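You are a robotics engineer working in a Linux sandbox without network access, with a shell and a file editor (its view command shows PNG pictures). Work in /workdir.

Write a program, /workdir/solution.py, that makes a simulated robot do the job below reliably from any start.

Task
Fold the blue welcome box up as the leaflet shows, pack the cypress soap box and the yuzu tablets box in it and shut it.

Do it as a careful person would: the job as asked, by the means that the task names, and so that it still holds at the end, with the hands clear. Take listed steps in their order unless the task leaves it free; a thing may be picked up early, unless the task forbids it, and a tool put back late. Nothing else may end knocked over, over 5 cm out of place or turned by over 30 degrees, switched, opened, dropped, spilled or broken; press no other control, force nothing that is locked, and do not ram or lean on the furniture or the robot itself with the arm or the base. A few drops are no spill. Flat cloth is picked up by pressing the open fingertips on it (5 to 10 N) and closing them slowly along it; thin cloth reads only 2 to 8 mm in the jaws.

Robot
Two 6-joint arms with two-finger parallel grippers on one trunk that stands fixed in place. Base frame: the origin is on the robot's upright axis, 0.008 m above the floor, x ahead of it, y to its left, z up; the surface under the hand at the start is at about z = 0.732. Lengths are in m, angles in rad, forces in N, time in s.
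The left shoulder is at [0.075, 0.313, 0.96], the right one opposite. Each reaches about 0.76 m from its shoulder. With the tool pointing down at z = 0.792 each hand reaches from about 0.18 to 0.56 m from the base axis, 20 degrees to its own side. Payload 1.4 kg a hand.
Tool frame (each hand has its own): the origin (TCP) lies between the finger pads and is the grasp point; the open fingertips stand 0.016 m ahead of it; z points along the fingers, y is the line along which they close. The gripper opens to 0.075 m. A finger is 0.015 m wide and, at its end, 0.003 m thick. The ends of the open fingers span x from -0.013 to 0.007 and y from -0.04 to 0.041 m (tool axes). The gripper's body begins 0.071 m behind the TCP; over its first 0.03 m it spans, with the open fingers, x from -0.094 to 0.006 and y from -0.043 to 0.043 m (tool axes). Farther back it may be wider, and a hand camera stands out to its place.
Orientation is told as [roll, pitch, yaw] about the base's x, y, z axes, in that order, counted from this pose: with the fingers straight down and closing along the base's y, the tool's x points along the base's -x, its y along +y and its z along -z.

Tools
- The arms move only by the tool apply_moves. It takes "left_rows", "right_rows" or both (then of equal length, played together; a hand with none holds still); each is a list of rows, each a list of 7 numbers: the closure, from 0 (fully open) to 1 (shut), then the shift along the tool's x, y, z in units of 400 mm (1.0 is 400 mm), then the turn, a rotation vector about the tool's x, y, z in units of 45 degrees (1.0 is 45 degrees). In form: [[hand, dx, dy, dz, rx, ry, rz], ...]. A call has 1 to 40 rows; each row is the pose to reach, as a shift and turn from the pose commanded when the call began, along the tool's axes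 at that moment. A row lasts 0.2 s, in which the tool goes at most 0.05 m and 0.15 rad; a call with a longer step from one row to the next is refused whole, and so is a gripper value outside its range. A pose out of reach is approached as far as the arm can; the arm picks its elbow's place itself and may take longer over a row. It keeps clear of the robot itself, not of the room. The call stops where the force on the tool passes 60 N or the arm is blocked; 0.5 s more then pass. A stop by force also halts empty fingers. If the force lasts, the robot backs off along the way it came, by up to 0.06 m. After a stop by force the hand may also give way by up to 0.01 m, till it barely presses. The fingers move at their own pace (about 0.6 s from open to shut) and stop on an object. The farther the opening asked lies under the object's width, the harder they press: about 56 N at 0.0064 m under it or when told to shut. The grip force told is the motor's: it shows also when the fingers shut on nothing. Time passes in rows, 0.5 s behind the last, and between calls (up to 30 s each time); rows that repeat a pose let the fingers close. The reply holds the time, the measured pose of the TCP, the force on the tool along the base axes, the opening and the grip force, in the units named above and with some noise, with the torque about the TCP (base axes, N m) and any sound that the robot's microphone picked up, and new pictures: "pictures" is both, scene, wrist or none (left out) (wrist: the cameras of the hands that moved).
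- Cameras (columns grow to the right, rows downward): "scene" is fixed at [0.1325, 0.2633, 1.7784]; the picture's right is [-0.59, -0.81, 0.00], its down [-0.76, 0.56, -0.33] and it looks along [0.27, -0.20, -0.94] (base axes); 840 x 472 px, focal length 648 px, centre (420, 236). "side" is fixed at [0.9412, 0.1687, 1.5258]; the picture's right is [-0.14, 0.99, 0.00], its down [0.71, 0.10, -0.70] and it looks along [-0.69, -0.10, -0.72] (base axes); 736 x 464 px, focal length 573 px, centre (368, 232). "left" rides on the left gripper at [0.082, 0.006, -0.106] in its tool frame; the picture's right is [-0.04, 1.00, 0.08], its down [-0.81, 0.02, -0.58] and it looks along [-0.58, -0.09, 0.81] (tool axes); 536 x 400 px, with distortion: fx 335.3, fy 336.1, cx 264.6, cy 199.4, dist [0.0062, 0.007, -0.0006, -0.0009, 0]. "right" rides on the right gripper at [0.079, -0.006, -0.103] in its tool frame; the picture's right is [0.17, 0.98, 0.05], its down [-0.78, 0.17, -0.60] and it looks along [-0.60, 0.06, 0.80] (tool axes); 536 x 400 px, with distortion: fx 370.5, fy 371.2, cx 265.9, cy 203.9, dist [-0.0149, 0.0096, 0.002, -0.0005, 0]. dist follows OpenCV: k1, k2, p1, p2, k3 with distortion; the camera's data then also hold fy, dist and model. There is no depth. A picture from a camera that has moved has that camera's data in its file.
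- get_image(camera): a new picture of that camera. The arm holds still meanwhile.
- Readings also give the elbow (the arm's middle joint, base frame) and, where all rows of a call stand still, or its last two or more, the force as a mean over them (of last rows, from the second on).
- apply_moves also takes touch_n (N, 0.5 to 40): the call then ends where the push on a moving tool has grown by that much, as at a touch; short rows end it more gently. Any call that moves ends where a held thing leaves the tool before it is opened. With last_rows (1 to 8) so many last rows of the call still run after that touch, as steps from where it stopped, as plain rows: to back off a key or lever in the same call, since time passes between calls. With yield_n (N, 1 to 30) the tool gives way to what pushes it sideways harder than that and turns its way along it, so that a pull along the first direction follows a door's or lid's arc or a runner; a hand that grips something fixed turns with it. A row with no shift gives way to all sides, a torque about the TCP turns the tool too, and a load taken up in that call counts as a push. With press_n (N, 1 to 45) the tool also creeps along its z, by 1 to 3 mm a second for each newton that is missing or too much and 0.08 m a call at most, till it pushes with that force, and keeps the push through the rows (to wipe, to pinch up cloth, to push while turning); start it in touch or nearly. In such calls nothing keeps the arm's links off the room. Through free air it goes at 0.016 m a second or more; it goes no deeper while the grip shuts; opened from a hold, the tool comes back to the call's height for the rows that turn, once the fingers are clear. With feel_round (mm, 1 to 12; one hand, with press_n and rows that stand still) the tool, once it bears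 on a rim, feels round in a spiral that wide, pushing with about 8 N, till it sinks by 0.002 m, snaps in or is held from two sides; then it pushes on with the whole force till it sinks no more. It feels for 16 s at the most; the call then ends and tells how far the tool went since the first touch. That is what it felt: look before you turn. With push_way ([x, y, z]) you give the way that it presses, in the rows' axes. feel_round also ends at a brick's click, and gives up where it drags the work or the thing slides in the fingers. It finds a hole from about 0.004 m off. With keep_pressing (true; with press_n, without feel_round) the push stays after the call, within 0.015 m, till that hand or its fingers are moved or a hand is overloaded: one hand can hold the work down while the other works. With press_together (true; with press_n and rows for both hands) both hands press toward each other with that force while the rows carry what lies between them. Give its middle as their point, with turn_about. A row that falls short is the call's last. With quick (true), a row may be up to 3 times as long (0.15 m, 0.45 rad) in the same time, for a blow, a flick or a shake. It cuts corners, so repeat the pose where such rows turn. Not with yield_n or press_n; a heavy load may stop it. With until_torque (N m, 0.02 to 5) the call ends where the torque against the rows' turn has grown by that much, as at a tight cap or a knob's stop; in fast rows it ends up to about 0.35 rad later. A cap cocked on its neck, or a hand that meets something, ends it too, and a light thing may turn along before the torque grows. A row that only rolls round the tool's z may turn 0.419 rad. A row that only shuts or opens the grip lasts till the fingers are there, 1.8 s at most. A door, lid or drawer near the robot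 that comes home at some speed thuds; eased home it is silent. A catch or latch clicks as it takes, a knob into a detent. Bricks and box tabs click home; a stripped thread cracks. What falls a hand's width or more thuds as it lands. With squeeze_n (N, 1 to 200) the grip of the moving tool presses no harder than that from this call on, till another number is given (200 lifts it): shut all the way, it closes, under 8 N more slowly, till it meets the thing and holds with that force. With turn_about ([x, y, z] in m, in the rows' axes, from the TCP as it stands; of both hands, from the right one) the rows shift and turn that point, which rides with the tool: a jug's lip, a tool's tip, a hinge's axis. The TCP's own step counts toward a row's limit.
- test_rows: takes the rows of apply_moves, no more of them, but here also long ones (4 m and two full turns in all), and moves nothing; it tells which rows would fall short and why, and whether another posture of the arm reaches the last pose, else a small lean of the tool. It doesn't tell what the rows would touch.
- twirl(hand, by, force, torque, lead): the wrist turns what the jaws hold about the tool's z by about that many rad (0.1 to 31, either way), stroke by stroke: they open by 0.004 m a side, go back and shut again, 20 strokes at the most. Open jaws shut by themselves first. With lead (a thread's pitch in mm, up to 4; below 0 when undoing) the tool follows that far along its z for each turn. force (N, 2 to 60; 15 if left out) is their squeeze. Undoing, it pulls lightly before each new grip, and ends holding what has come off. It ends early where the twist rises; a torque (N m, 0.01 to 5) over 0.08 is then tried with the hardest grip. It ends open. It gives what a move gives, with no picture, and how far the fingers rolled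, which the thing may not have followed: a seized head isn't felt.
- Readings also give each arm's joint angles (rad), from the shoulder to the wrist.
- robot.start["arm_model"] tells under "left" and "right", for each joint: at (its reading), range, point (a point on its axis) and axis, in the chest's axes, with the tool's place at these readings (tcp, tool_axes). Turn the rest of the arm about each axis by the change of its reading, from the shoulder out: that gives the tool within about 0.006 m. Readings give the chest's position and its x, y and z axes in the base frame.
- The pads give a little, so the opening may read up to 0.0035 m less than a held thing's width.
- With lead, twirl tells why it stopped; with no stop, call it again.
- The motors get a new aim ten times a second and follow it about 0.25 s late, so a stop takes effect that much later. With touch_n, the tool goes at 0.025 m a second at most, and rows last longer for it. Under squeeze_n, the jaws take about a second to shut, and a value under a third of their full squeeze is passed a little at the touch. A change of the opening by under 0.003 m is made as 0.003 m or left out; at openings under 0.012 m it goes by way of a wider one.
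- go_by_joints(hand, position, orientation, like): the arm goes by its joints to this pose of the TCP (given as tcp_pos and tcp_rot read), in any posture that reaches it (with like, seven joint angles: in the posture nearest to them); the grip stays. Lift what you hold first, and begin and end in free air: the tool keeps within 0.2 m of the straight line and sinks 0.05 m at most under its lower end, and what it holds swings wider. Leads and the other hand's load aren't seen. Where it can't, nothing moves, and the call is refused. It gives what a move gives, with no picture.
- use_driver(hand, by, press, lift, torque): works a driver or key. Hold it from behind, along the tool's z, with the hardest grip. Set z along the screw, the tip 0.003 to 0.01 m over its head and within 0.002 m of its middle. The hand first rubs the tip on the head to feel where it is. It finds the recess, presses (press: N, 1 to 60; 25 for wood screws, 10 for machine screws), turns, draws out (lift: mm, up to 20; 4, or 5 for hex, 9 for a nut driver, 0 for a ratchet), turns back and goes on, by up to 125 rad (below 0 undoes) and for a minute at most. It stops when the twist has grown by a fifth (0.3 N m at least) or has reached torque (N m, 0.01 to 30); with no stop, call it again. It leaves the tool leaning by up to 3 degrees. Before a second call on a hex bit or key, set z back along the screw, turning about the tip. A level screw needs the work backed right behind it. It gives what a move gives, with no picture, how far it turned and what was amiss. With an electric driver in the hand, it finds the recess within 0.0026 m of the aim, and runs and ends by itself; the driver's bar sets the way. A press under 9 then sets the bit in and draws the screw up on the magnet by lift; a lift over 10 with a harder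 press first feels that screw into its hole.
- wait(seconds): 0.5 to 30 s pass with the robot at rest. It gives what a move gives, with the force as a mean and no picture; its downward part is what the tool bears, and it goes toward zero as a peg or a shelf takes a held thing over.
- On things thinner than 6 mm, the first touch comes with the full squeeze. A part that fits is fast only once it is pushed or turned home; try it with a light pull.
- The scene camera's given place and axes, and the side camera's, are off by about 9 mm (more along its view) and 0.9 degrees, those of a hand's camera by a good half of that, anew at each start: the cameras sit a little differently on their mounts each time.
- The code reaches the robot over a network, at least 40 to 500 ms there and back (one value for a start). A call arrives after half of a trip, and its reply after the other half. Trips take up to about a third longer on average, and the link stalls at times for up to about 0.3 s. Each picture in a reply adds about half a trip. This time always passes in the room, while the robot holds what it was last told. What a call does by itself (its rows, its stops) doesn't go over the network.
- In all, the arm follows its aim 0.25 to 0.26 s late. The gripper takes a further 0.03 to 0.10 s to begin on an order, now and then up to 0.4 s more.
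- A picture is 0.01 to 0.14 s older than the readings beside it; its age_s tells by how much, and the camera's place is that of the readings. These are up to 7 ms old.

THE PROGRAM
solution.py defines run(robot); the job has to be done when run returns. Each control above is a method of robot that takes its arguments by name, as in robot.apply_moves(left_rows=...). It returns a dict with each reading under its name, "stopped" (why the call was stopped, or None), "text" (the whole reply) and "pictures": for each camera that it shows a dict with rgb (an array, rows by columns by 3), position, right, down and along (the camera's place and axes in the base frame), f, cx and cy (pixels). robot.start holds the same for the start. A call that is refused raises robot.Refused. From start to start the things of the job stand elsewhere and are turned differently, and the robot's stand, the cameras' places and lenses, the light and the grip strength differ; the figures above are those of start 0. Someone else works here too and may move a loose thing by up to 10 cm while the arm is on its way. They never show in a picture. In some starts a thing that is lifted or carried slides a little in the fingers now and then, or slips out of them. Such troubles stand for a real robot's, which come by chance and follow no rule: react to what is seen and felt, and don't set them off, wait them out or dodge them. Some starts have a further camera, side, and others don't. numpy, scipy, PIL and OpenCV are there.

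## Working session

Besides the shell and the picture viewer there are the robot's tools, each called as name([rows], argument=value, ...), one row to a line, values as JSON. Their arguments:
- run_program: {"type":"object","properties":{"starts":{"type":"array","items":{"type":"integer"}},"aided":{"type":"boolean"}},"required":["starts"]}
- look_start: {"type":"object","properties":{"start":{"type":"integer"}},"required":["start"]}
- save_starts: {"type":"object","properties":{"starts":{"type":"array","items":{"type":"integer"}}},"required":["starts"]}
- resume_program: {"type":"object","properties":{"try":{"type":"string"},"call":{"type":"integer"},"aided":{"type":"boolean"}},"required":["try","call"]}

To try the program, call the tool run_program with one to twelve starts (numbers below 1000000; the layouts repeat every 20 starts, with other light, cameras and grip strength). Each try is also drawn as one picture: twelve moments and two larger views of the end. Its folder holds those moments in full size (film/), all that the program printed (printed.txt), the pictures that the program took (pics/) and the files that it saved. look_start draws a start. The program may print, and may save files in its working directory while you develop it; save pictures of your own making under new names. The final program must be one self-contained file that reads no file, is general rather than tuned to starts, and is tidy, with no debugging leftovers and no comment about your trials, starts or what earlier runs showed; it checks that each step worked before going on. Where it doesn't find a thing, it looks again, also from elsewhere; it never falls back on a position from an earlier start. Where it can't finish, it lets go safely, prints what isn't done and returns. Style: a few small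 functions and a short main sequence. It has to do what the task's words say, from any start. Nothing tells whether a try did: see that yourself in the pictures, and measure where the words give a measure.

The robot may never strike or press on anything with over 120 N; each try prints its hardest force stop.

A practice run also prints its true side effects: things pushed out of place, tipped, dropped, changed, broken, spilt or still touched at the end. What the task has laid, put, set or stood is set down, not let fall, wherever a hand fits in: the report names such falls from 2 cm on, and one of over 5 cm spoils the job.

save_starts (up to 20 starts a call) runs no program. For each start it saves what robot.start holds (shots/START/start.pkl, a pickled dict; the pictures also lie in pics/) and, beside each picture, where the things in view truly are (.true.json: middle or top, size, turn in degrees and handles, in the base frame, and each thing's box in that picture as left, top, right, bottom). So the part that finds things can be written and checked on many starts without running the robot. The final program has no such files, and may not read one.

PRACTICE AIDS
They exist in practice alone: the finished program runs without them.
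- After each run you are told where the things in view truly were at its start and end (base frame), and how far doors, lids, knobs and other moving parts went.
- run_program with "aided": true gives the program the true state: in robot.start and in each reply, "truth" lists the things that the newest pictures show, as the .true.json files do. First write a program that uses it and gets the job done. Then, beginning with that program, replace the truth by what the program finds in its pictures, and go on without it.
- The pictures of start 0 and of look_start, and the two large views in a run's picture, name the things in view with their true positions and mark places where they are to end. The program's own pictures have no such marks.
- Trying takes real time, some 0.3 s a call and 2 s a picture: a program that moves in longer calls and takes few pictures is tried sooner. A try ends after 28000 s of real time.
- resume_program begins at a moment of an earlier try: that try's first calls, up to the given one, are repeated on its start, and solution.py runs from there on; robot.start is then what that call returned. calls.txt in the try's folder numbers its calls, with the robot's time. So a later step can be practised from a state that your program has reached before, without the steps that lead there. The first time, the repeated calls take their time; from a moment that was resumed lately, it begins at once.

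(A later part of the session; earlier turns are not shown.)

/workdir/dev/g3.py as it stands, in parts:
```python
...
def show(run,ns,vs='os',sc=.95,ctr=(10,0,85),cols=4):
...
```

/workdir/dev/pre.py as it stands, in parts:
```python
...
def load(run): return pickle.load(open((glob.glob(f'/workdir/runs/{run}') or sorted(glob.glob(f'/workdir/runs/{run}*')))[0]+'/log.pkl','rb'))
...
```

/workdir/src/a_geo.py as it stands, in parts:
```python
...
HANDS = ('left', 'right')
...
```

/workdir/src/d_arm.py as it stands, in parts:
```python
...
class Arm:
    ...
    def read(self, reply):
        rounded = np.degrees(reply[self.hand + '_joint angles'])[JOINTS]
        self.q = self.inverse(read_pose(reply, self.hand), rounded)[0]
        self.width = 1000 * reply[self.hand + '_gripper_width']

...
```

```bash
cd /workdir; cat src/h_pack.py src/i_shut.py src/z_main.py; cat dev/hook.py dev/mk.sh dev/tr.sh
```

```text
# ---------------------------------------------------------------- handling the small boxes

def nearer_hand(item):
    return 'left' if item.place[1, 3] > 0 else 'right'


def best_grasp(rig, hand, item):
    """Makes the item's frame that of the next moves; gives the yaw and the leans that reach it best."""
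    def ease(grasp):
        room = min(8, *(rig.room(hand, at(0, 0, z, **grasp)) for z in (5, 60)))
        return room - abs(grasp['lean'] - 12) / 10 - abs(grasp['out']) / 3 - at(0, 0, 0, **grasp)[0][:3, 0] @ forward

    rig.frame = item.place
    forward = rig.own(hand, np.eye(4))[:3, 0]
    return max((dict(yaw=yaw, lean=lean, out=out) for yaw in (0, 180) for lean in (0, 12, 22, 32)
                for out in (0, -8, 8, -16, 16)), key=ease)


def take(rig, hand, item):
    """Grips a small box across its width, looking at it twice on the way down; gives the hand's lean."""
    bearing = np.degrees(np.arctan2(item.place[1, 3] - 313 * SIDE[hand], item.place[0, 3] - 75))
    rig.frame = pose(rz(bearing), item.place[:3, 3])
    way = max((at(-45 - 1.5 * lean, 0, 130, yaw=0, lean=lean, width=OPEN) for lean in (0, 10, 20, 30)),
              key=lambda way: min(5, rig.room(hand, way)))
    for reach in (120, 25):
        rig.go(hand, way, hold=1)
        found = find_items(rig.view(hand), item.place[:3, 3], reach)
        if not found:
            raise Trouble('a small box is no longer where it was')
        item = found[0]
        grasp = best_grasp(rig, hand, item)
        way = at(0, 0, 60, width=OPEN, **grasp)
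    rig.go(hand, [way, at(0, 0, 5, width=OPEN, **grasp)], step=15)
    rig.go(hand, at(0, 0, 5, **grasp), hold=6, squeeze_n=12)
    carry_to(rig, hand, at(0, 0, 20, **grasp))
    return grasp['lean']


def carry_to(rig, hand, way, step=25.):
    rig.go(hand, way, step=step)
    if not 35 < rig.arms[hand].width < 60:
        raise Trouble('a small box is not in the jaws')


def set_down(rig, hand, way):
    """Lowers what the hand holds till it rests, and lets it go."""
    carry_to(rig, hand, [shifted(way, 0, 0, 12), way], step=12)
    rig.go(hand, pushing(way, 0, 0, -2), hold=1)
    loose = opened(way, rig.arms[hand].width + 7)
    rig.go(hand, [loose] * 4 + [shifted(loose, 0, 0, 90)], step=20, squeeze_n=200)


def flat_goal(rig):
    """Where the flat blank is to lie: as near to HOME as the leaflet, which stands somewhere behind it, surely allows."""
    ways = np.array([rz(deg)[:, 0] for deg in range(-22, 23, 2)]).T
    behind = np.maximum((np.vstack(outlines(rig.place, {})) @ ways).max(0), 530)
    room = (behind - (np.vstack(outlines(np.eye(4), {})) @ ways).max(0)) / ways[0]
    return min(HOME[0, 3], room.min())


def work_area(rig, x):
    """How far each cell of MAP is from where the blank and the hands will pass."""
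    free = np.ones(MAP.shape[:2], np.uint8)
    for s in np.linspace(0, 1, 12):
        for p in outlines(between(rig.place, pose(p=(x, 0, TABLE)), s), {}):
            cv2.fillConvexPoly(free, cells(p), 0)
    for near, far, side in ((x - 110, 480, 200), (x - 55, 435, 215), (325, 375, 260), (x, min(x + 45, 380) + 261, 135)):
        cv2.fillConvexPoly(free, cells(np.array([(near, -side, 0), (near, side, 0), (far, side, 0), (far, -side, 0)])), 0)
    return CELL * cv2.distanceTransform(free, cv2.DIST_L2, 5)


def in_the_way(item, area):
    points = [(a * item.size[0], b * item.size[1], 0) for a in (-.5, 0, .5) for b in (-.5, .5)]
    columns, rows = cells(carry(item.place, points)).T
    return area[rows, columns].min() < 12


def free_spot(rig, item, area):
    """The nearest place on the bare table that is clear of the work area and easy to reach."""
    view = rig.view('scene')
    colours = cv2.blur(view.from_above(surfaces(view)[0], TABLE), (3, 3))
    distance = norm(MAP[..., :2] - item.place[:2, 3], axis=2)
    change = colours - np.median(colours[(distance > 60) & (distance < 90) & (area > 0)], 0)
    steep = cv2.morphologyEx(colours, cv2.MORPH_GRADIENT, np.ones((3, 3))).max(2)
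    bare = (np.ptp(change, axis=2) < .2) & (np.abs(change.mean(2)) < .4) & (steep < .1)
    room = CELL * cv2.distanceTransform(np.uint8(bare | (distance < 55)), cv2.DIST_L2, 5)
    _, patches = cv2.connectedComponents(np.uint8(room > 12))
    reach = norm(MAP[..., :2] - (75, 313 * SIDE[nearer_hand(item)]), axis=2)
    good = (patches == patches.flat[distance.argmin()]) & (room > 55) & (area > 55) & (reach > 250) & (reach < 490)
    if not good.any():
        raise Trouble('there is no free place for a small box that is in the way')
    return pose(p=MAP[good][distance[good].argmin()] + (0, 0, TABLE))


def set_aside(rig, item, area):
    hand, spot = nearer_hand(item), free_spot(rig, item, area)
    lean = take(rig, hand, item)
    rig.frame = spot
    carry_to(rig, hand, at(0, 0, 20, yaw=0, lean=lean))
    set_down(rig, hand, at(0, 0, 5, yaw=0, lean=lean))


def make_room(rig):
    """Sets the small boxes aside where they are in the way."""
    rig.goal = flat_goal(rig)
    for _ in range(7):
        area = work_area(rig, rig.goal)
        items = [item for item in spot_items(rig, 2) if in_the_way(item, area)]
        if not items:
            rig.park()
            rig.look()
            return
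        attempt(rig, set_aside, items[0], area)
    raise Trouble('a small box stays in the way')


def put_in(rig, item, level):
    """Lays a small box in the tray, on so many others; the hand leans back, so that the wrist clears the open lid."""
    hand = nearer_hand(item)
    lean = take(rig, hand, item)
    rig.frame = rig.place
    carry_to(rig, hand, [at(20, 310, 30, yaw=-20, lean=lean), at(-25, 235, 30, lean=lean)])
    rig.look(hands=[])
    carry_to(rig, hand, [at(0, y, 92, lean=lean, back=14) for y in (200, 0)])
    set_down(rig, hand, at(12, 0, CARD + 11 + level * HEIGHT, lean=lean, back=14))
    rig.go(hand, shifted(rig.here(hand), -15, 150, 20))


def contents(rig):
    """The colour in the middle of the tray, apart from its brightness."""
    view = rig.view('scene')
    points = carry(rig.place, [[(x, y, 25) for x in range(-10, 31, 2) for y in range(-30, 31, 2)]])
    colour = np.median(sample(surfaces(view)[0], project(view.pic, view.camera, points))[0], 0)
    return colour - colour.mean()


def pack(rig):
    packed = 0
    for _ in range(8):
        item = min(spot_items(rig, 2 - packed), key=lambda i: i.size[0])
        before = contents(rig)
        attempt(rig, put_in, item, packed)
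        rig.look()
        packed += int(norm(contents(rig) - before) > .12)
        if packed == 2:
            return
    raise Trouble('a small box could not be put in')


# ---------------------------------------------------------------- shutting

TRAY = {'back': 89}


def riding(panel, folds, way):
    """A waypoint whose pose is given over the flat blank, carried along with a panel."""
    return panel_poses({**TRAY, **folds})[panel] @ way[0], way[1]


def fold_wing(rig, hand):
    """Sweeps a wing round with one finger and pinches it toward the lid, which the other finger backs."""
    def way(deg, force=0.):
        point, normal = on('left wing', {**TRAY, 'left wing': deg}, 163, np.interp(deg, (60, 130), (125, 120)), -2.5)
        width = np.interp(deg, (90, 135), (60, 55.5 - point[0]))
        return at(*point, out=60, width=width, spot=(-5, -width / 2, 0), push=force * normal)

    grip_front(rig, OTHER[hand])
    rig.go(hand, [shifted(way(-25), -30, 90, 30), shifted(way(-25), 0, 40, 15), way(-25)])
    for arc in ((0, 15, 30, 45), (60, 75, 90), (105, 120, 135)):
        rig.go(hand, [way(deg, np.interp(deg, (45, 105, 120, 135), (5, 3, 3, 2))) for deg in arc])
    rig.go(hand, [way(150, 1), way(165)], hold=20)
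    rig.go(hand, [way(deg) for deg in (145, 130, 115, 100, 80)])
    rig.go(hand, [shifted(way(80), 0, 60, 20), PARK])
    free_front(rig, OTHER[hand])


def fold_tuck(rig, hand):
    """Takes the tuck flap by its faces and turns it over."""
    def way(deg, lid=0., reach=22., width=0.):
        return riding('tuck', {'tuck': deg, 'lid': lid}, at(209 + reach, 30, 0, out=20, back=-90, width=width))

    now = rig.folds['tuck'], rig.folds['lid']
    rig.go(hand, [shifted(way(*now, 40, 50), 0, 120, 10), way(*now, 40, 50), way(*now, 22, 50)])
    rig.go(hand, way(*now, 22, 16), hold=2)
    rig.go(hand, way(*now), hold=3, squeeze_n=30)
    rig.go(hand, [way(deg, -deg / 7.5) for deg in np.linspace(now[0] + 10, 95, 8)], hold=20)
    rig.go(hand, [way(deg, (58 - deg) / 2.9) for deg in np.linspace(95, 58, 4)], hold=1)
    rig.go(hand, [way(58, 0, 22, 30)] * 3 + [way(58, 0, 70, 30), way(20, 0, 70, 30)], squeeze_n=200)


def ridge_way(lid, tuck, slack=0., down=0., ahead=0., reach=36.):
    """The open jaws astride the fold between the lid and the tuck flap, with a fingertip on each."""
    near = on('tuck', {'tuck': tuck}, 209 + reach, 25, -CARD / 2)[0] - (0, 0, CARD / 2)
    tilt = np.interp(lid, (0, 25), (np.interp(tuck, (60, 110), (-5, 5)), 30))
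    width = (near[2] + CARD / 2) / cos(tilt) + slack
    return riding('lid', {'lid': lid},
                  at(*near, out=20, back=-89 - tilt, width=width, spot=(6.5, -width / 2, 0), push=(ahead, 0, -down)))


def follow(rig, hand, ways, drag):
    """Goes through waypoints, pushing along the way the harder the more the hand trails; gives that push."""
    for last, way in zip(ways, ways[1:]):
        along = (way[0] - last[0])[:3, 3] / gap(way[0], last[0])[0]
        rig.go(hand, pushing(way, *way[1][1:] + drag * along))
        drag = np.clip(drag + .2 * rig.trail(hand) @ along, 0, 9)
    return drag


def lid_way(deg, width, tilt, force=0.):
    point, normal = on('lid', {**TRAY, 'lid': deg}, 175.5, 25, -2)
    return at(*point, out=20, back=tilt, width=width, spot=(6.5, width / 2, 0), push=force * normal)


def close_lid(rig, hand):
    """Brings the lid down with the tuck flap bent in, so that it passes behind the front wall."""
    def ridge(*degs):
        return [ridge_way(deg, np.interp(deg, (28, 48), (105, 123)), down=np.interp(deg, (0, 28, 60), (5, 4, 2.5)))
                for deg in degs]

    grip_front(rig, OTHER[hand], at(-53, 48, 44, out=50))
    if rig.folds['tuck'] < 40:
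        fold_tuck(rig, hand)
    else:
        rig.go(hand, shifted(ridge_way(0, 30, 35), 0, 120, 30))
    rig.go(hand, ridge_way(0, 30, 35, reach=40))
    rig.go(hand, [ridge_way(0, deg, 12, 5, 1) for deg in (60, 75, 90)] + ridge(4))
    drag = follow(rig, hand, ridge(4, 12, 20, 28), .5)
    free_front(rig, OTHER[hand])
    follow(rig, hand, ridge(28, 38, 48, 56, 63, 68), drag / 2)
    rig.go(hand, [lid_way(71, 46, 18, 3), lid_way(74, 65, 5, 3)])
    rig.go(hand, [lid_way(82, 65, 0, 4), lid_way(90, 65, 0, 5)])
    rig.go(hand, lid_way(90, 65, 0, 12), hold=30)
    rig.go(hand, [shifted(lid_way(90, 65, 0), 0, 0, z) for z in (0, 15)], step=4)
    rig.go(hand, shifted(lid_way(90, 65, 0), 0, 0, 100))


def shut(rig):
    for hand in HANDS:
        crease(rig, hand + ' wing', 86, 78, fold_wing, hand)
    attempt(rig, close_lid, 'right')
    rig.look([{'lid': lid, 'tuck': tuck} for lid in range(0, 94, 3) for tuck in (0, 40, 55, 70, min(105, 178 - lid))])
    if rig.folds['lid'] < 86:
        raise Trouble(f"the lid stands open by {90 - rig.folds['lid']:.0f} degrees")


# ---------------------------------------------------------------- the job

STEPS = [('finding the box', calibrate), ('making room', make_room), ('raising the front and back walls', raise_walls),
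         ('folding the ears in', fold_ears), ('rolling the side walls', roll_sides), ('packing', pack),
         ('shutting the lid', shut)]


def run(robot):
    rig = Rig(robot)
    for n, (_, step) in enumerate(STEPS):
        try:
            step(rig)
        except (Trouble, robot.Refused) as trouble:
            print(f"Stopped, since {trouble}. Not done: {', '.join(name for name, _ in STEPS[n:])}.")
            with suppress(Trouble, robot.Refused):
                rig.retreat()
            return
    print('The box is folded, packed and shut.')


# ================================================================ DEV HOOK
import pickle, time, glob, sys, os, traceback
np.set_printoptions(precision=1, suppress=True, linewidth=200)
TN = {'front': 'front wall', 'back': 'back wall', 'lid': 'lid', 'tuck': 'tuck flap'}
for _h in HANDS:
    TN.update({f'{_h} {a}': f'{_h} {b}' for a, b in (('front ear', 'front ear'), ('back ear', 'back ear'), ('outer', 'outer wall'), ('top', 'wall top'), ('inner', 'inner wall'), ('wing', 'lid wing'))})
KNOWN = ('time', 'left_', 'right_', 'left joints', 'right joints', 'chest', 'taken', 'stops so far')
def ints(v): return ','.join(str(int(round(x))) for x in v)
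def short(k): return ''.join(w[0] for w in k.split()) if ' ' in k else k
def xyw(m): return np.r_[m[:2, 3], to_vec(m[:3, :3])[2]]
class D:
    log, truth, n, W, rig, shown, lines, states, t0 = [], {}, 0, None, None, {}, [], {}, time.time()
def say(s, level=0):
    D.lines.append((level, D.n, s))
    with open('trace.txt', 'a') as f: f.write(f"{level} {D.n} {s}\n")
def where():
    f = sys._getframe(); o = []
    while f:
        if f.f_code.co_name not in ('where', 'note', 'call', 'play', 'go', 'view', 'run', 'attempt', 'dev_attempt', 'dev_play', 'dev_look', '<listcomp>', '<genexpr>', '<dictcomp>', 'carry_to'):
            return f'{f.f_code.co_name}+{f.f_lineno - f.f_code.co_firstlineno}'
        f = f.f_back
def tfolds(): return {'floor': D.truth.get('blue welcome box', {}).get('tilt', 0), **{k: D.truth.get('blue welcome box ' + v, {}).get('now', 0.) for k, v in TN.items()}}
def tpose(name, deg=0):
    t = D.truth.get(name)
    if t is None: return None
    m = pose(rz(t['yaw'] + deg), (*1000 * np.array(t['centre'][:2]), TABLE))
    return m if D.W is None else D.W @ m
def tbox(): return tpose('blue welcome box', 90)
class Proxy:
    def __init__(self, robot): self._r, self.start, self.Refused = robot, robot.start, robot.Refused; self.note(robot.start)
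    def note(self, reply):
        for t in reply.get('truth') or []: D.truth[t['name']] = t
        for l in reply['text'].split('\n'):
            if not l.startswith(KNOWN): say(f"! {where()} {l.replace('out of reach, approached as far as the arm can', '')[:140]}", int('left the tool' in l))
    def __getattr__(self, k):
        def call(**a):
            if k == 'apply_moves' and any(where().startswith(p) for p in PICS): a['pictures'] = 'both'
            r = getattr(self._r, k)(**a); D.n += 1; self.note(r); D.reply = r
            return r
        return call
def record(rig, kind, **k):
    D.log.append(dict(kind=kind, n=D.n, tag=where(), frame=rig.frame, place=rig.place, folds=dict(rig.folds), tbox=tbox(), tfolds=tfolds(), items={n: (tpose(n), D.truth[n]) for n in D.truth if n.endswith(('soap box', 'tablets box'))},
                      qs={h: a.q for h, a in rig.arms.items()}, ws={h: a.width for h, a in rig.arms.items()}, **k))
_play, _view, _look, _attempt, _spot, _find, _fb = Rig.play, Rig.view, Rig.look, attempt, spot_items, find_items, find_blank
def dev_play(rig, rows, options):
    last = rows[:40][-1]
    try: return _play(rig, rows, options)
    finally:
        record(rig, 'move')
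        for c, p in (D.reply.get('pictures') or {}).items():
            if c != 'side': record(rig, 'pic', cam=c, pic=p, camera=rig.scene if c == 'scene' else rig.arms[c].camera(p))
        f = tfolds(); ch = {k: v for k, v in f.items() if abs(v - D.shown.get(k, 0)) > 1.5}; D.shown.update(ch)
        e = ' '.join(f"{h[0]} {ints(rig.own(h, a.tip())[:3, 3])} e{ints((rig.own(h, a.tip()) - rig.own(h, last[h].tip))[:3, 3])}" + (f" w{a.width:.0f}" if abs(a.width - last[h].effort[0]) > 2 else '') for h, a in rig.arms.items() if h in last)
        b = xyw(inv(rig.place) @ tbox()) if D.truth and D.W is not None else [0]
        say(f"{where()} {' '.join(f'{short(k)}={v:.0f}' for k, v in ch.items())}|{'box ' + ints(b) if max(map(abs, b)) > 2.5 else ''}| {e}", 1)
def dev_view(rig, camera):
    v = _view(rig, camera); record(rig, 'pic', cam=camera, pic=v.pic, camera=v.camera); D.log[-1]['tag'] = sys._getframe(1).f_code.co_name + ' ' + sys._getframe(2).f_code.co_name
    return v
def dev_look(rig, *choices, hands=HANDS):
    before = rig.place, dict(rig.folds); t = time.time()
    try: _look(rig, *choices, hands=hands)
    finally:
        record(rig, 'look', before=before, choices=choices, hands=hands); f = tfolds(); names = {k for c in choices for d in c for k in d} - {'floor'}
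        if D.truth: say(f"  look {ints(xyw(rig.place))} e{ints(xyw(inv(tbox()) @ rig.place))} " + ' '.join(f'{short(k)}{f[k]:.0f}{v - f[k]:+.0f}' for k, v in rig.folds.items() if k in names or abs(v - f[k]) > (4 if ' ' not in k else 15) or abs(f[k] - D.lastf.get(k, 0)) > 4))
        else: say(f"  look {ints(xyw(rig.place))} " + ' '.join(f'{short(k)}{v:.0f}' for k, v in rig.folds.items() if k in names))
        D.lastf = f
D.lastf = {}
def snapshot(rig):
    D.states[D.n] = pickle.dumps(dict(time=D.reply.get('time'), step=D.step, W=D.W, truth=D.truth, rig={k: v for k, v in vars(rig).items() if k not in ('robot', 'arms')}, arms={h: dict(vars(a), told=tuple(a.told)) for h, a in rig.arms.items()}))
def dev_attempt(rig, action, *args):
    if action.__name__ == STOP: raise SystemExit
    snapshot(rig); say(f"{action.__name__} {' '.join(str(a) for a in args if isinstance(a, (str, int)))}")
    def act(*a):
        try: action(*a)
        except Trouble as e: say(f'TROUBLE {e}'); raise
    o = _attempt(rig, act, *args)
    if action.__name__ in ('put_in', 'set_aside', 'close_lid') and D.truth:
        say('  ' + ' '.join(f"{n[0]} {ints(xyw(inv(tbox()) @ tpose(n)))} z{1000 * (t['foot_top_z'][0] - D.truth['blue welcome box']['foot_top_z'][0]):.0f} t{t['tilt']}" for n, t in D.truth.items() if n.endswith(('soap box', 'tablets box'))))
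    return o
def item_text(i):
    T = [tpose(n) for n in D.truth if n.endswith(('soap box', 'tablets box'))]
    e = min((xyw(inv(t) @ i.place) for t in T), key=lambda e: norm(e[:2])) if T else None
    return f"{i.score:.2f}@{ints(i.place[:2, 3])}" + (f" e{ints([*e[:2], (e[2] + 90) % 180 - 90])}" if e is not None and norm(e[:2]) < 40 else '')
def spot_items(rig, count):
    o = _spot(rig, count); say('  spot ' + ' | '.join(map(item_text, o))); return o
def find_items(view, centre, reach, *a):
    o = _find(view, centre, reach, *a)
    if reach < 200: say('  near ' + ' | '.join(map(item_text, o[:2])))
    return o
_contents = contents
def contents(rig):
    o = _contents(rig); say('  near c' + ints(100 * o)); return o
def find_blank(rig):
    _fb(rig); say(f'blank {ints(xyw(rig.place))}')
Rig.play, Rig.view, Rig.look, attempt = dev_play, dev_view, dev_look, dev_attempt
def run(robot):
    first = 0
    try:
        if 'arm_model' in robot.start and not RESUME: rig = Rig(Proxy(robot))
        else:
            S = pickle.load(open(glob.glob(f'/workdir/runs/{RESUME[0]}*')[0] + '/states.pkl', 'rb')); s = pickle.loads(S[RESUME[1]])
            rig = Rig.__new__(Rig); rig.goal = 380.; vars(rig).update(s['rig']); rig.arms = {}; D.W, D.truth, D.n, first = s['W'], s['truth'], RESUME[1], s['step']; D.reply = robot.start; D.shown = tfolds()
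            for h, v in s['arms'].items(): rig.arms[h] = Arm.__new__(Arm); vars(rig.arms[h]).update(v, told=Row(*v['told']))
            rig.robot = Proxy(robot); rig.folds.update(FIX)
        D.rig = rig
        for D.step in range(first, len(STEPS)):
            STEPS[D.step][1](rig)
            if D.step == 0:
                if D.truth: D.W = rig.place @ inv(tbox())
                say('cal ' + ' '.join(f'{ints(a.offsets)} m{ints(a.mount[:3, 3])}' for a in rig.arms.values()) + (f' W{ints(xyw(inv(HOME) @ D.W @ HOME))}' if D.truth else '')); snapshot(rig)
        say('DONE')
    except Trouble as e: say(f'FAILED {e}')
    except SystemExit: say('STOP')
    except Exception: say('CRASH ' + traceback.format_exc()[-700:].replace('\n', ' // '))
    finally:
        print(D.lines[-1][2], round(time.time() - D.t0), 's')
        pickle.dump(D.states, open('states.pkl', 'wb'))
        pickle.dump(dict(log=D.log, arms={h: dict(vars(a), told=None) for h, a in D.rig.arms.items()}), open('log.pkl', 'wb'))
FIX = {}
#!/bin/bash
# mk.sh [python assignments: RESUME=('046_start9',120) STOP='pry' PICS=('roll_side',)]
cd /workdir; (cat src/*.py dev/hook.py; echo "RESUME, STOP, PICS = None, None, ()"; for a in "$@"; do echo "$a"; done) > solution.py; python3 -m py_compile solution.py
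#!/bin/bash
# tr.sh RUN [from to]: summary, or all lines between two calls
for d in /workdir/runs/$1*; do
if [ -z "$2" ]; then echo "== $(basename $d)"; grep '^0' $d/trace.txt | cut -d' ' -f2- | awk '{ if ($2=="look"||$2=="near") { $1=""; printf "%s", $0 } else printf "\n%s", $0 } END {print ""}' | sed 's/ look / > /g'
else awk -v a=$2 -v b=$3 '$2>=a && $2<=b' $d/trace.txt | cut -d' ' -f2-; fi; done
```

```bash
cd /workdir; for r in 055_start0 055_start1 055_start2 055_start3; do echo == $r; grep -n "roll_side\b" runs/$r/trace.txt | grep ":0 " | cut -d: -f2 | head -8; done; cat dev/g3.py; ls runs | tail -15
```

```text
== 055_start0
0 217 roll_side right
0 252 roll_side left
0 270 ! roll_side+19 heard
== 055_start1
0 212 roll_side right
0 240 roll_side right
0 258 roll_side right
0 276 roll_side right
0 294 roll_side right
0 313 roll_side right
== 055_start2
0 217 roll_side right
0 245 roll_side right
0 264 roll_side right
0 282 roll_side right
0 300 roll_side right
0 318 roll_side right
== 055_start3
0 252 roll_side right
0 272 ! roll_side+18 heard
0 287 roll_side left
0 304 ! roll_side+18 heard
exec(open('/workdir/dev/pre.py').read())
from scipy.spatial import ConvexHull
def boxp(x,y,z): return np.array([(a,b,c) for a in x for b in y for c in z],float)
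def cyl(a,b,r):
    a,b=np.array(a,float),np.array(b,float); d=(b-a)/norm(b-a); u=np.cross(d,[.3,.5,.81]); u/=norm(u); v=np.cross(d,u)
    return np.array([e+r*(u*np.cos(t)+v*np.sin(t)) for e in(a,b) for t in np.arange(10)*np.pi/5])
def hand_parts(w):
    P=[]
    for s in(1,-1):
        sec=[(0,-5,1.7),(26,-31,6),(45,-50,14.5),(54,-62,18.5),(66,-90,23.7),(82,-90,23.7)]
        for a,b in zip(sec,sec[1:]): P.append(np.vstack([boxp((x,6.5),(s*w/2,s*(w/2+t)),(-h,)) for h,x,t in(a,b)]))
    return P+[boxp((-94,6),(-41,41),(-84,-104)),cyl((-44,0,-104),(-44,0,-215),29),boxp((-20,90),(-4,4),(-131,-139)),boxp((75,105),(-18,18),(-118,-150))]
def arm_parts(arm,q,w):
    arm.q=q; tip=arm.tip(); _,p,ax=arm.forward(q+arm.offsets+arm.bend(q)); p=carry(arm.base,p); a=arm.base[:3,:3]@ax[4]; c=carry(tip,(-44,0,-186)); a=a*np.sign(a@(p[4]-c))
    return [carry(tip,x) for x in hand_parts(w)]+[cyl(c+30*a,c+92*a,31),cyl(c,p[3],28),cyl(p[3],p[2],28)]
def box_parts(B,folds):
    M=panel_poses(folds)
    return {k:carry(B@M[k],np.vstack([v[3]+[0,0,1.5],v[3]-[0,0,1.5]])) for k,v in PANELS.items()}
def draw(parts,az,el,size=(400,330),sc=.95,ctr=(10,0,85),text=''):
    R=(rz(az)@ry(el)); d,r,u=R[:,0],-R[:,1],R[:,2]; W,H=size
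    im=np.full((H,W,3),235,np.uint8); zb=np.full((H,W),1e9)
    for pts,col in parts:
        q=np.stack([(pts-ctr)@r*sc+W/2,H/2-(pts-ctr)@u*sc,(pts-ctr)@d],1); h=ConvexHull(q)
        for tri,eq in zip(h.simplices,h.equations):
            if eq[2]>-1e-3: continue
            t=q[tri,:2]; x0,y0=np.maximum(t.min(0).astype(int),0); x1,y1=np.minimum(t.max(0).astype(int)+2,(W,H))
            if x1<=x0 or y1<=y0: continue
            m=np.zeros((y1-y0,x1-x0),np.uint8); cv2.fillConvexPoly(m,np.round((t-(x0,y0))*16).astype(np.int32),1,shift=4)
            X,Y=np.meshgrid(np.arange(x0,x1),np.arange(y0,y1)); z=np.clip(-(eq[0]*X+eq[1]*Y+eq[3])/eq[2],q[tri,2].min(),q[tri,2].max()); m=(m>0)&(z<zb[y0:y1,x0:x1])
            zb[y0:y1,x0:x1][m]=z[m]; im[y0:y1,x0:x1][m]=np.array(col)*(.62+.38*(eq[:3]@[-.4,-.6,-.69]))
    e=np.abs(cv2.Laplacian(np.minimum(zb,2000),cv2.CV_64F))>8; im[e]=im[e]*.55
    cv2.putText(im,text,(3,14),0,.45,(0,0,200),1); return im
def scene(arms,qs,ws,B,folds,F=np.eye(4)):
    P=[(carry(inv(F),x),(120,230,150) if h=='left' else (140,170,255)) for h in HANDS for x in arm_parts(arms[h],qs[h],ws[h])]
    for k,x in box_parts(B,folds).items(): P.append((carry(inv(F),x),(255,210,120) if 'ear' in k or 'wing' in k or k=='tuck' else (255,150,90)))
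    return P
VIEWS={'o':(35,30),'p':(-35,30),'f':(0,1),'s':(90,1),'t':(0,89),'l':(-90,1),'b':(150,30)}
A0=Arm(shot(9)[0],'left')
def cloud(x):
    h=ConvexHull(x); E={tuple(sorted((t[i],t[(i+1)%3]))) for t in h.simplices for i in range(3)}
    return np.vstack([np.linspace(x[a],x[b],int(norm(x[a]-x[b])/2)+2) for a,b in E]),h.equations
def dist(a,b):
    return min((p[0]@q[1][:,:3].T+q[1][:,3]).max(1).min() for p,q in((a,b),(b,a)))
PN=['tip']+['fing']*4+['tip']+['fing']*4+['plate','neck','brk','cam','j5','l4','fore']
def check(way,folds,x=380,y=0,lim=5,name='',pic=None):
    a=A0; a.base=pose(p=(-x,-y,-740)); m,e=way
    q,miss=a.command(m,np.zeros(3),np.array([0.,40,80,50,90,0])); H=arm_parts(a,q,e[0]); B=box_parts(np.eye(4),folds); C=[cloud(h) for h in H]; o=[]
    for k,b in B.items():
        cb=cloud(b); d=[dist(c,cb) if norm(h.mean(0)-b.mean(0))<230 else 99 for h,c in zip(H,C)]
        if min(d)<lim: o.append(f'{short(k)}/{PN[np.argmin(d)]} {min(d):.0f}')
    z=[h[:,2].min() for h in H[10:]]; c=carry(m,(-44,0,-94))+(x,0,740); bd=np.hypot(c[0]-145,max(0,c[2]-880))
    print(name,' '.join(o),f'| low {PN[10+np.argmin(z)]} {min(z):.0f}' if min(z)<25 else '',f'| beam {bd:.0f}' if bd<90 else '',f'| MISS {miss:.0f} q {ints(q)}' if miss>.5 else f'| q {ints(q)}' if np.minimum(q-a.range[:,0],a.range[:,1]-q).min()<6 else '')
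    if pic is not None: pic.append([(h,(120,230,150)) for h in H]+[(b,(255,210,120) if 'ear' in k or 'wing' in k or k=='tuck' else (255,150,90)) for k,b in B.items()])
def sheet(P,vs='os',**k):
    cv2.imwrite('/workdir/v/m.png',np.vstack([np.hstack([draw(p,*VIEWS[v],**k) for p in P]) for v in vs]))

def show(run,ns,vs='os',sc=.95,ctr=(10,0,85),cols=4):
    L=load(run); arms={}; O=[]
    for h,v in L['arms'].items(): arms[h]=Arm.__new__(Arm); vars(arms[h]).update(v)
    for e in L['log']:
        if e['kind']=='move' and e['n'] in ns:
            P=scene(arms,e['qs'],e['ws'],e['tbox'],e['tfolds'],e['tbox'])
            for m,t in e['items'].values():
                s=500*np.array(t['size']); P.append((carry(inv(e['tbox'])@m,boxp((-s[0],s[0]),(-s[1],s[1]),(0,17))),(80,230,230)))
            O+=[draw(P,*VIEWS[v],sc=sc,ctr=ctr,text=f"{e['n']} {e['tag']}") for v in vs]
    grid(O,min(cols,len(O)))
def stiff(way,x=380,y=0):
    a=A0; a.base=pose(p=(-x,-y,-740)); q,_=a.command(way[0],np.zeros(3),np.array([0.,40,80,50,90,0]))
    t,p,ax=a.forward(q); J=np.cross(ax,carry(t,(0,0,TIP))-p).T
    return inv(J@np.diag(1/STIFFNESS+np.radians(SAG))@J.T/1000)
050_start9
051_start9
052_start9
053_start0
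053_start1
053_start2
053_start3
054_start0
054_start1
054_start2
054_start3
055_start0
055_start1
055_start2
055_start3
```

```bash
cd /workdir; dev/tr.sh 055_start1 209 240; echo; dev/tr.sh 055_start3 262 274; echo; dev/tr.sh 055_start0 262 272
```

```text
209 park+2 || l -107,226,176 e-2,1,1 r -106,225,176 e-1,0,1
212   look 378,-3,-1 e1,0,0 front78+1 back76-1 rfe87+4
212 roll_side right
213 grip_front+3 || l -62,46,26 e-2,1,1
214 grip_front+4 front=90|box -8,0,0| l -61,45,26 e0,0,1 w2
215 grip_front+5 |box -6,-1,0| l -56,46,26 e-3,1,1 w2
216 grip_front+9 |box -6,0,0| l -56,48,24 e-3,3,-1 w2
218   look 373,-3,-1 e1,-1,0 front90+0
219 roll_side+4 back=93 lid=3|| r 82,47,47 e7,3,0
220 roll_side+5 back=84 lid=1|| r -102,223,177 e3,-2,2
222   look 373,-3,-1 e1,1,0 back84+2
223 turn_side_over+3 floor=14 front=77 back=80|| l -51,47,51 e-3,2,-4 w2 r -17,242,7 e0,-1,1
224 turn_side_over+4 || r -18,204,4 e-1,1,-2
225 turn_side_over+5 floor=0 front=90 ro=14 rt=9 ri=8|box 0,3,0| l -51,50,23 e-3,5,-2 w2 r -16,195,33 e1,0,-1
226 turn_side_over+6 rfe=89 rbe=88 ro=84|box 0,3,0| r -17,130,100 e0,0,2
227 turn_side_over+7 rbe=90 ro=90 rt=63 ri=24|| r -19,81,68 e4,-1,2
228 turn_side_over+8 rt=66 ri=52|| r -18,87,48 e5,0,3
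229 turn_side_over+9 rt=69 ri=70|| r -20,79,38 e4,2,2
230 roll_side+12 ri=89|| r -21,79,11 e0,-1,-1
231 roll_side+15 rt=67 ri=113|| r -21,89,11 e1,-1,-2 w9
232 roll_side+18 rt=70 ri=110|| r -25,91,5 e-4,1,-2 w9
233 roll_side+19 || r -21,89,10 e1,-1,3 w9
234 roll_side+20 rfe=87 rbe=86 ri=64|| r -105,224,175 e0,-1,0
235 free_front+2 || l -51,47,25 e-2,3,0 w2
236 free_front+3 ro=51 rt=40|box -1,7,-1| l -107,225,175 e-2,0,0
237 park+2 |box -1,7,-1| l -107,225,176 e-2,0,1 r -105,224,174 e0,-1,-1
240   look 373,4,-2 e0,-1,0 ro51-0 rt40+14 ri64-5
240 roll_side right

262   look 389,4,-2 e0,1,0 back84-0
263 turn_side_over+3 floor=13 front=78 back=81|box -5,4,0| l -54,50,51 e-1,2,-4 w2 r -15,242,8 e2,-1,2
264 turn_side_over+4 |box -4,5,0| r -20,202,5 e-3,-1,-1
265 turn_side_over+5 floor=0 front=90 ro=14 rt=8 ri=7|box 0,3,0| l -53,49,25 e0,2,0 w2 r -17,195,34 e0,1,0
266 turn_side_over+6 rbe=88 ro=82|box 0,3,0| r -17,131,99 e0,1,1
267 turn_side_over+7 rfe=90 rbe=90 ro=90 rt=66 ri=19|box 0,3,0| r -22,80,68 e2,-3,3
268 turn_side_over+8 rt=69 ri=49|box 0,3,0| r -21,85,47 e3,-1,2
269 turn_side_over+9 rt=71 ri=70|box 0,3,0| r -21,79,38 e3,2,1
270 roll_side+12 rt=75 ri=85|box 0,3,0| r -23,78,7 e-2,-2,-5
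271 roll_side+15 rt=68 ri=112|| r -22,88,8 e0,-2,-5 w8
272 ! roll_side+18 heard: click
272 roll_side+18 rt=80 ri=100|| r -26,89,1 e-4,-1,-6 w9
273 roll_side+19 back=88|| r -22,89,7 e0,-1,0 w9
274 roll_side+20 || r -105,225,175 e0,0,0

262 turn_side_over+5 lo=13 lt=8 li=7|box -3,-4,0| l -17,195,33 e0,0,-1 r -57,52,24 e-4,3,-1 w2
263 turn_side_over+6 lfe=89 lbe=89 lo=84|box -3,-4,0| l -17,128,99 e0,-3,2
264 turn_side_over+7 lo=90 lt=76 li=12|box -3,-4,0| l -20,80,65 e3,-3,0
265 turn_side_over+8 lt=98 li=18|box -3,-4,0| l -20,84,46 e4,-2,1
266 turn_side_over+9 li=37|box -3,-4,0| l -21,77,38 e3,0,2
267 roll_side+12 li=59|box -3,-4,0| l -20,76,10 e1,-5,-2
268 roll_side+15 lt=71 li=109|box -3,-4,0| l -20,86,11 e2,-4,-2 w8
269 roll_side+18 lt=80 li=100|box -3,-4,0| l -24,89,5 e-2,-1,-2 w9
270 ! roll_side+19 heard: click
270 roll_side+19 |box -3,-4,0| l -21,85,9 e1,-5,2 w9
271 roll_side+20 lid=-0|box -3,-4,0| l -105,225,174 e0,0,-1
272 free_front+2 |box 0,-3,0| r -53,49,28 e0,0,3 w2
```

```bash
cd /workdir; python3 - <<'E'
exec(open('dev/g3.py').read())
show('055_start1',(227,228,229,230),'fo',2.2,(0,-85,50))
E
```

```text
(no output)
```

View /workdir/v/m.png

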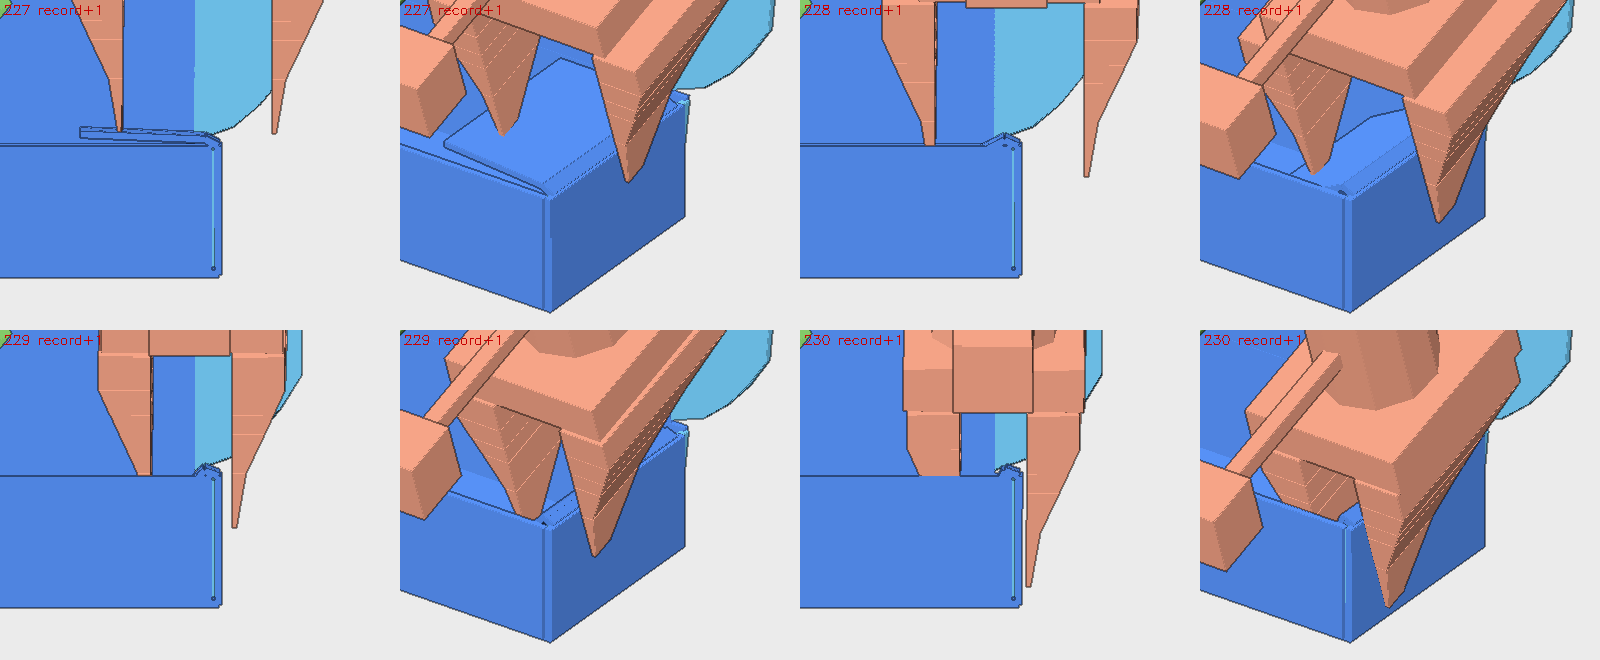

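```bash
cd /workdir; cat > dev/rolls.py <<'E'
exec(open('/workdir/dev/pre.py').read())
import sys,glob,os
for d in sorted(sum((glob.glob(f'/workdir/runs/{a}*') for a in sys.argv[1:]),[])):
    try: L=load(os.path.basename(d))
    except Exception as e: continue
    es=[e for e in L['log'] if e['kind']=='move']
    for i,e in enumerate(es):
        for h in HANDS:
            f=e['tfolds']; p=es[i-1]['tfolds']
            if i and f[h+' top']+f[h+' inner']>60>p[h+' top']+p[h+' inner']:
                print(os.path.basename(d),h[0],' | '.join(f"f{g['front']:.1f} b{g['back']:.1f} {g[h+' outer']:.0f}/{g[h+' top']:.0f}/{g[h+' inner']:.0f}" for g in [x['tfolds'] for x in es[i:i+6]][::1] ))
E
python3 dev/rolls.py 04 05
```

```text
Traceback (most recent call last):
  File "/workdir/dev/rolls.py", line 6, in <module>
    es=[e for e in L['log'] if e['kind']=='move']
                   ~^^^^^^^
TypeError: list indices must be integers or slices, not str
```

```bash
cd /workdir; python3 dev/rolls.py 046 047 048 049 05; python3 - <<'E'
import json
t=json.load(open('/workdir/shots/1/pics/000_scene.true.json'))
t=t if isinstance(t,list) else t.get('things',t)
for x in t:
    if 'wall top' in x['name'] or 'inner' in x['name'] or 'tab' in x['name'].split(): print(x)
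E
```

```text
048_start9 r f90.4 b83.4 90/76/12 | f90.4 b83.6 90/91/23 | f90.3 b85.9 88/98/36 | f90.3 b86.2 89/98/61 | f90.3 b86.0 90/75/105 | f90.3 b86.0 90/79/100
049_start9 r f90.5 b83.6 90/76/12 | f90.5 b83.7 90/92/22 | f90.5 b85.4 88/97/38 | f90.5 b86.1 89/98/61 | f90.5 b86.0 90/73/107 | f90.4 b86.0 90/79/101
049_start9 l f90.7 b88.7 90/72/13 | f90.7 b88.7 90/99/12 | f90.7 b88.7 90/99/31 | f90.7 b88.7 90/99/60 | f90.7 b88.6 90/69/111 | f90.6 b88.6 51/69/60
051_start9 l f90.6 b88.7 90/72/13 | f90.6 b88.7 90/98/13 | f90.6 b88.7 88/99/33 | f90.6 b88.7 90/99/59 | f90.5 b88.7 90/70/110 | f90.5 b89.1 90/88/92
055_start0 r f90.1 b79.9 90/63/24 | f90.1 b80.3 90/65/54 | f90.1 b80.5 88/79/58 | f90.1 b80.9 89/77/81 | f90.2 b81.1 90/69/111 | f90.1 b81.4 90/72/108
055_start0 l f90.5 b88.5 90/76/12 | f90.5 b88.5 89/98/18 | f90.5 b88.5 88/98/37 | f90.5 b88.6 89/98/59 | f90.5 b88.6 90/71/109 | f90.5 b88.6 90/80/100
055_start1 r f90.3 b80.0 90/63/24 | f90.3 b80.4 90/66/52 | f90.3 b80.9 90/69/70 | f90.3 b81.2 90/70/89 | f90.3 b81.3 90/67/113 | f90.2 b81.3 90/70/110
055_start2 r f90.1 b80.4 90/66/20 | f90.1 b80.7 90/68/50 | f90.1 b81.1 90/70/69 | f90.1 b81.3 90/70/88 | f90.2 b81.3 90/68/112 | f90.1 b81.4 90/71/109
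055_start3 r f90.1 b80.4 90/66/19 | f90.0 b80.7 90/69/49 | f90.0 b81.2 90/71/70 | f90.1 b81.6 88/75/85 | f90.1 b81.5 90/68/112 | f89.9 b82.2 90/80/100
055_start3 l f90.2 b88.6 90/76/12 | f90.2 b88.6 90/99/16 | f90.2 b88.6 89/99/35 | f90.2 b88.7 90/98/59 | f90.2 b88.7 90/69/111 | f90.1 b89.4 90/94/86
{'name': 'blue welcome box right inner wall', 'centre': [0.33, -0.267, 0.733], 'handles': [[0.324, -0.288, 0.733]], 'moves': 'turns', 'axis': [-0.97, 0.26, 0.0], 'pivot': [0.337, -0.24, 0.733], 'now': -0.0, 'shut_open': [90.0, 0.0], 'box': [469, 193, 507, 237]}
{'name': 'blue welcome box right wall top', 'centre': [0.338, -0.237, 0.733], 'moves': 'turns', 'axis': [-0.97, 0.26, 0.0], 'pivot': [0.339, -0.234, 0.733], 'now': -0.0, 'shut_open': [90.0, 0.0], 'box': [467, 201, 486, 238]}
{'name': 'blue welcome box left inner wall', 'centre': [0.427, 0.092, 0.733], 'handles': [[0.433, 0.112, 0.733]], 'moves': 'turns', 'axis': [0.97, -0.26, 0.0], 'pivot': [0.42, 0.065, 0.733], 'now': -0.0, 'shut_open': [90.0, 0.0], 'box': [324, 252, 362, 299]}
```

```bash
cd /workdir; dev/tr.sh 055_start1 | head -24; grep -n "press_wall left 1" runs/055_start1/trace.txt | head -1
```

```text
== 055_start1

2 blank 404,-78,-16
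55 cal 0,0,0,1,1,-2 m1,1,13 -1,0,1,-1,1,-2 m0,3,8 W-6,-2,-1
59   spot 1.30@505,-438 e0,-1,2 | 1.13@603,202 e-2,1,0 > 372,-90,-16 e0,0,0
63 slide  > 317,-10,-1 e0,0,0 back-0-1
77 pry left 36 104 > 311,-11,0 e0,-1,1 back19+0
87 slide  > 344,-1,-2 e0,-1,0 back19-1
98 slide  > 356,-1,0 e0,-1,1 back19+0
108 pry right -38 45 > 357,-3,1 e-2,0,1 floor17-0 front14-0 back17+0
118 fold_back left > 357,-3,1 e0,0,1 floor0-0 back78-1
129 slide  > 375,-1,0 e0,-1,0 back78-3 lfe1+1 lbe-1-0 rfe0+1 rbe-1-0
139 fold_front left > 377,-1,-1 e1,0,0 front87-0 back76-0 lfe-10-0 lbe-1+0 rfe-10+0 rbe-1+1
156 press_wall left 1 > 377,-1,-1 e1,-1,0 front87+0 back84-0 lfe-10-1 lbe-1+1 rfe-10-0 rbe-1+1
172 fold_ear left back > 376,-1,-1 e1,-1,0 front80+0 back77-0 lfe-10-0 lbe85+1 rfe-10+0 rbe-1-0
182 fold_ear left front > 377,0,-1 e0,-1,1 front78+0 back76-0 lfe86+0 rfe-10+1 rbe-1-0
192 fold_ear right back > 378,-2,-1 e0,0,0 front78+0 back76-1 rfe-10+1 rbe86+1
202 fold_ear right front > 378,-3,-1 e1,0,0 front78+1 back76-1 rfe87+4
212 roll_side right > 373,-3,-1 e1,-1,0 front90+0 > 373,-3,-1 e1,1,0 back84+2 > 373,4,-2 e0,-1,0 ro51-0 rt40+14 ri64-5
240 roll_side right > 371,5,-2 e0,0,0 > 370,5,-2 e0,0,0 back84+2
253 TROUBLE the inner wall does not go down > 371,8,-2 e1,0,1 front84+0 ro52-2 rt31+24 ri64-4
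258 roll_side right > 368,9,-2 e0,0,0 front90-3 rt31+21 > 368,9,-2 e-1,0,0 back84+2 rt31+20
271 TROUBLE the inner wall does not go down > 369,10,-3 e1,0,1 front84+0 ro52-3 rt26+31 ri64-32
276 roll_side right > 366,11,-4 e0,1,-1 front90-2 rt26+32 ri64-30 > 366,11,-4 e-1,0,0 back84+1 rt26+30 ri64-29
119:0 156 press_wall left 1
```

```bash
cd /workdir; dev/tr.sh 055_start1 143 182;  python3 - <<'E'
exec(open('dev/g3.py').read())
show('055_start1',(150,166),'so',1.7,(0,0,50))
E
```

```text
143 fold_front+8 front=85|| l -57,-56,56 e-8,0,5 r -8,168,-1 e-8,3,-8
144 fold_front+9 front=130|| l -18,-56,44 e3,0,6
145 press_home+4 front=138 lfe=-5 rfe=-5|| l -13,-56,38 e1,0,9 r -9,168,-1 e-9,3,-8
146 press_home+4 front=143 lfe=-12 rfe=-12|| l -10,-55,35 e4,0,5 r -9,168,-1 e-9,3,-8
147 press_home+4 front=146 lfe=-19 rfe=-19|| l -8,-55,32 e6,1,3 r -9,168,-1 e-9,3,-8
148 press_home+4 lfe=-23 rfe=-23|| l -7,-55,32 e6,1,2 r -9,168,-1 e-9,3,-8
149 press_home+4 || l -7,-55,32 e6,1,2 r -9,168,-1 e-9,3,-8
150 press_home+4 || l -7,-56,32 e6,0,3 r -9,168,-1 e-9,3,-8
151 press_home+7 front=87 lfe=-10 rfe=-10|| l -109,225,173 e-4,0,-2 r -6,167,1 e-6,2,-6
152 let_go+1 || r -3,214,115 e-3,-1,-2
153 park+2 || l -107,226,175 e-2,1,0 r -104,224,175 e1,-1,0
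156   look 377,-1,-1 e1,0,0 front87-0 back76-0 lfe-10-0 lbe-1+0 rfe-10+0 rbe-1+1
156 press_wall left 1
157 hold+3 || r 2,164,19 e2,-1,1
158 hold+4 || r -6,168,0 e-6,3,-7
159 press_wall+2 || l 152,20,46 e2,1,-1
160 press_wall+3 back=127|| l 30,22,34 e9,3,-4 r -3,167,3 e-3,2,-4
161 press_home+4 back=136|| l 25,22,29 e12,3,0 r -1,167,4 e-1,2,-3
162 press_home+4 back=139 lbe=-6 rbe=-6|| l 22,22,26 e8,3,-3 r -1,167,4 e-1,2,-3
163 press_home+4 back=142 lbe=-11 rbe=-11|| l 20,23,25 e7,4,-4 r -1,167,4 e-1,2,-3
164 press_home+4 || l 20,23,25 e7,4,-4 r -1,167,4 e-1,2,-3
165 press_home+4 lbe=-13 rbe=-13|| l 20,23,25 e7,4,-4 r -1,167,4 e-1,2,-3
166 press_home+4 || l 20,23,25 e7,4,-4 r -1,167,4 e-1,2,-3
167 press_home+7 back=84 rbe=-1|| l -103,226,175 e2,1,0 r -6,167,2 e-6,2,-6
168 let_go+1 || r -2,214,116 e-2,-1,-1
169 park+2 lbe=-1|| l -105,225,175 e0,0,0 r -104,225,174 e1,0,-1
172   look 377,-1,-1 e1,-1,0 front87+0 back84-0 lfe-10-1 lbe-1+1 rfe-10-0 rbe-1+1
172 fold_ear left back
173 hold+3 front=83|| r 5,38,20 e2,1,3
174 hold+4 front=80|| r -1,42,4 e-5,5,-3
175 fold_ear+9 lbe=2|| l 81,119,21 e4,1,5
176 fold_ear+10 back=77 lid=-0 lbe=147|| l 30,55,23 e-4,-5,3
177 fold_ear+11 lbe=85|| l -103,225,175 e2,0,0
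178 let_go+1 || r 0,87,113 e-3,0,-4
179 park+2 || l -104,226,174 e1,1,-1 r -106,223,173 e-1,-2,-2
182   look 376,-1,-1 e1,-1,0 front80+0 back77-0 lfe-10-0 lbe85+1 rfe-10+0 rbe-1-0
182 fold_ear left front
```

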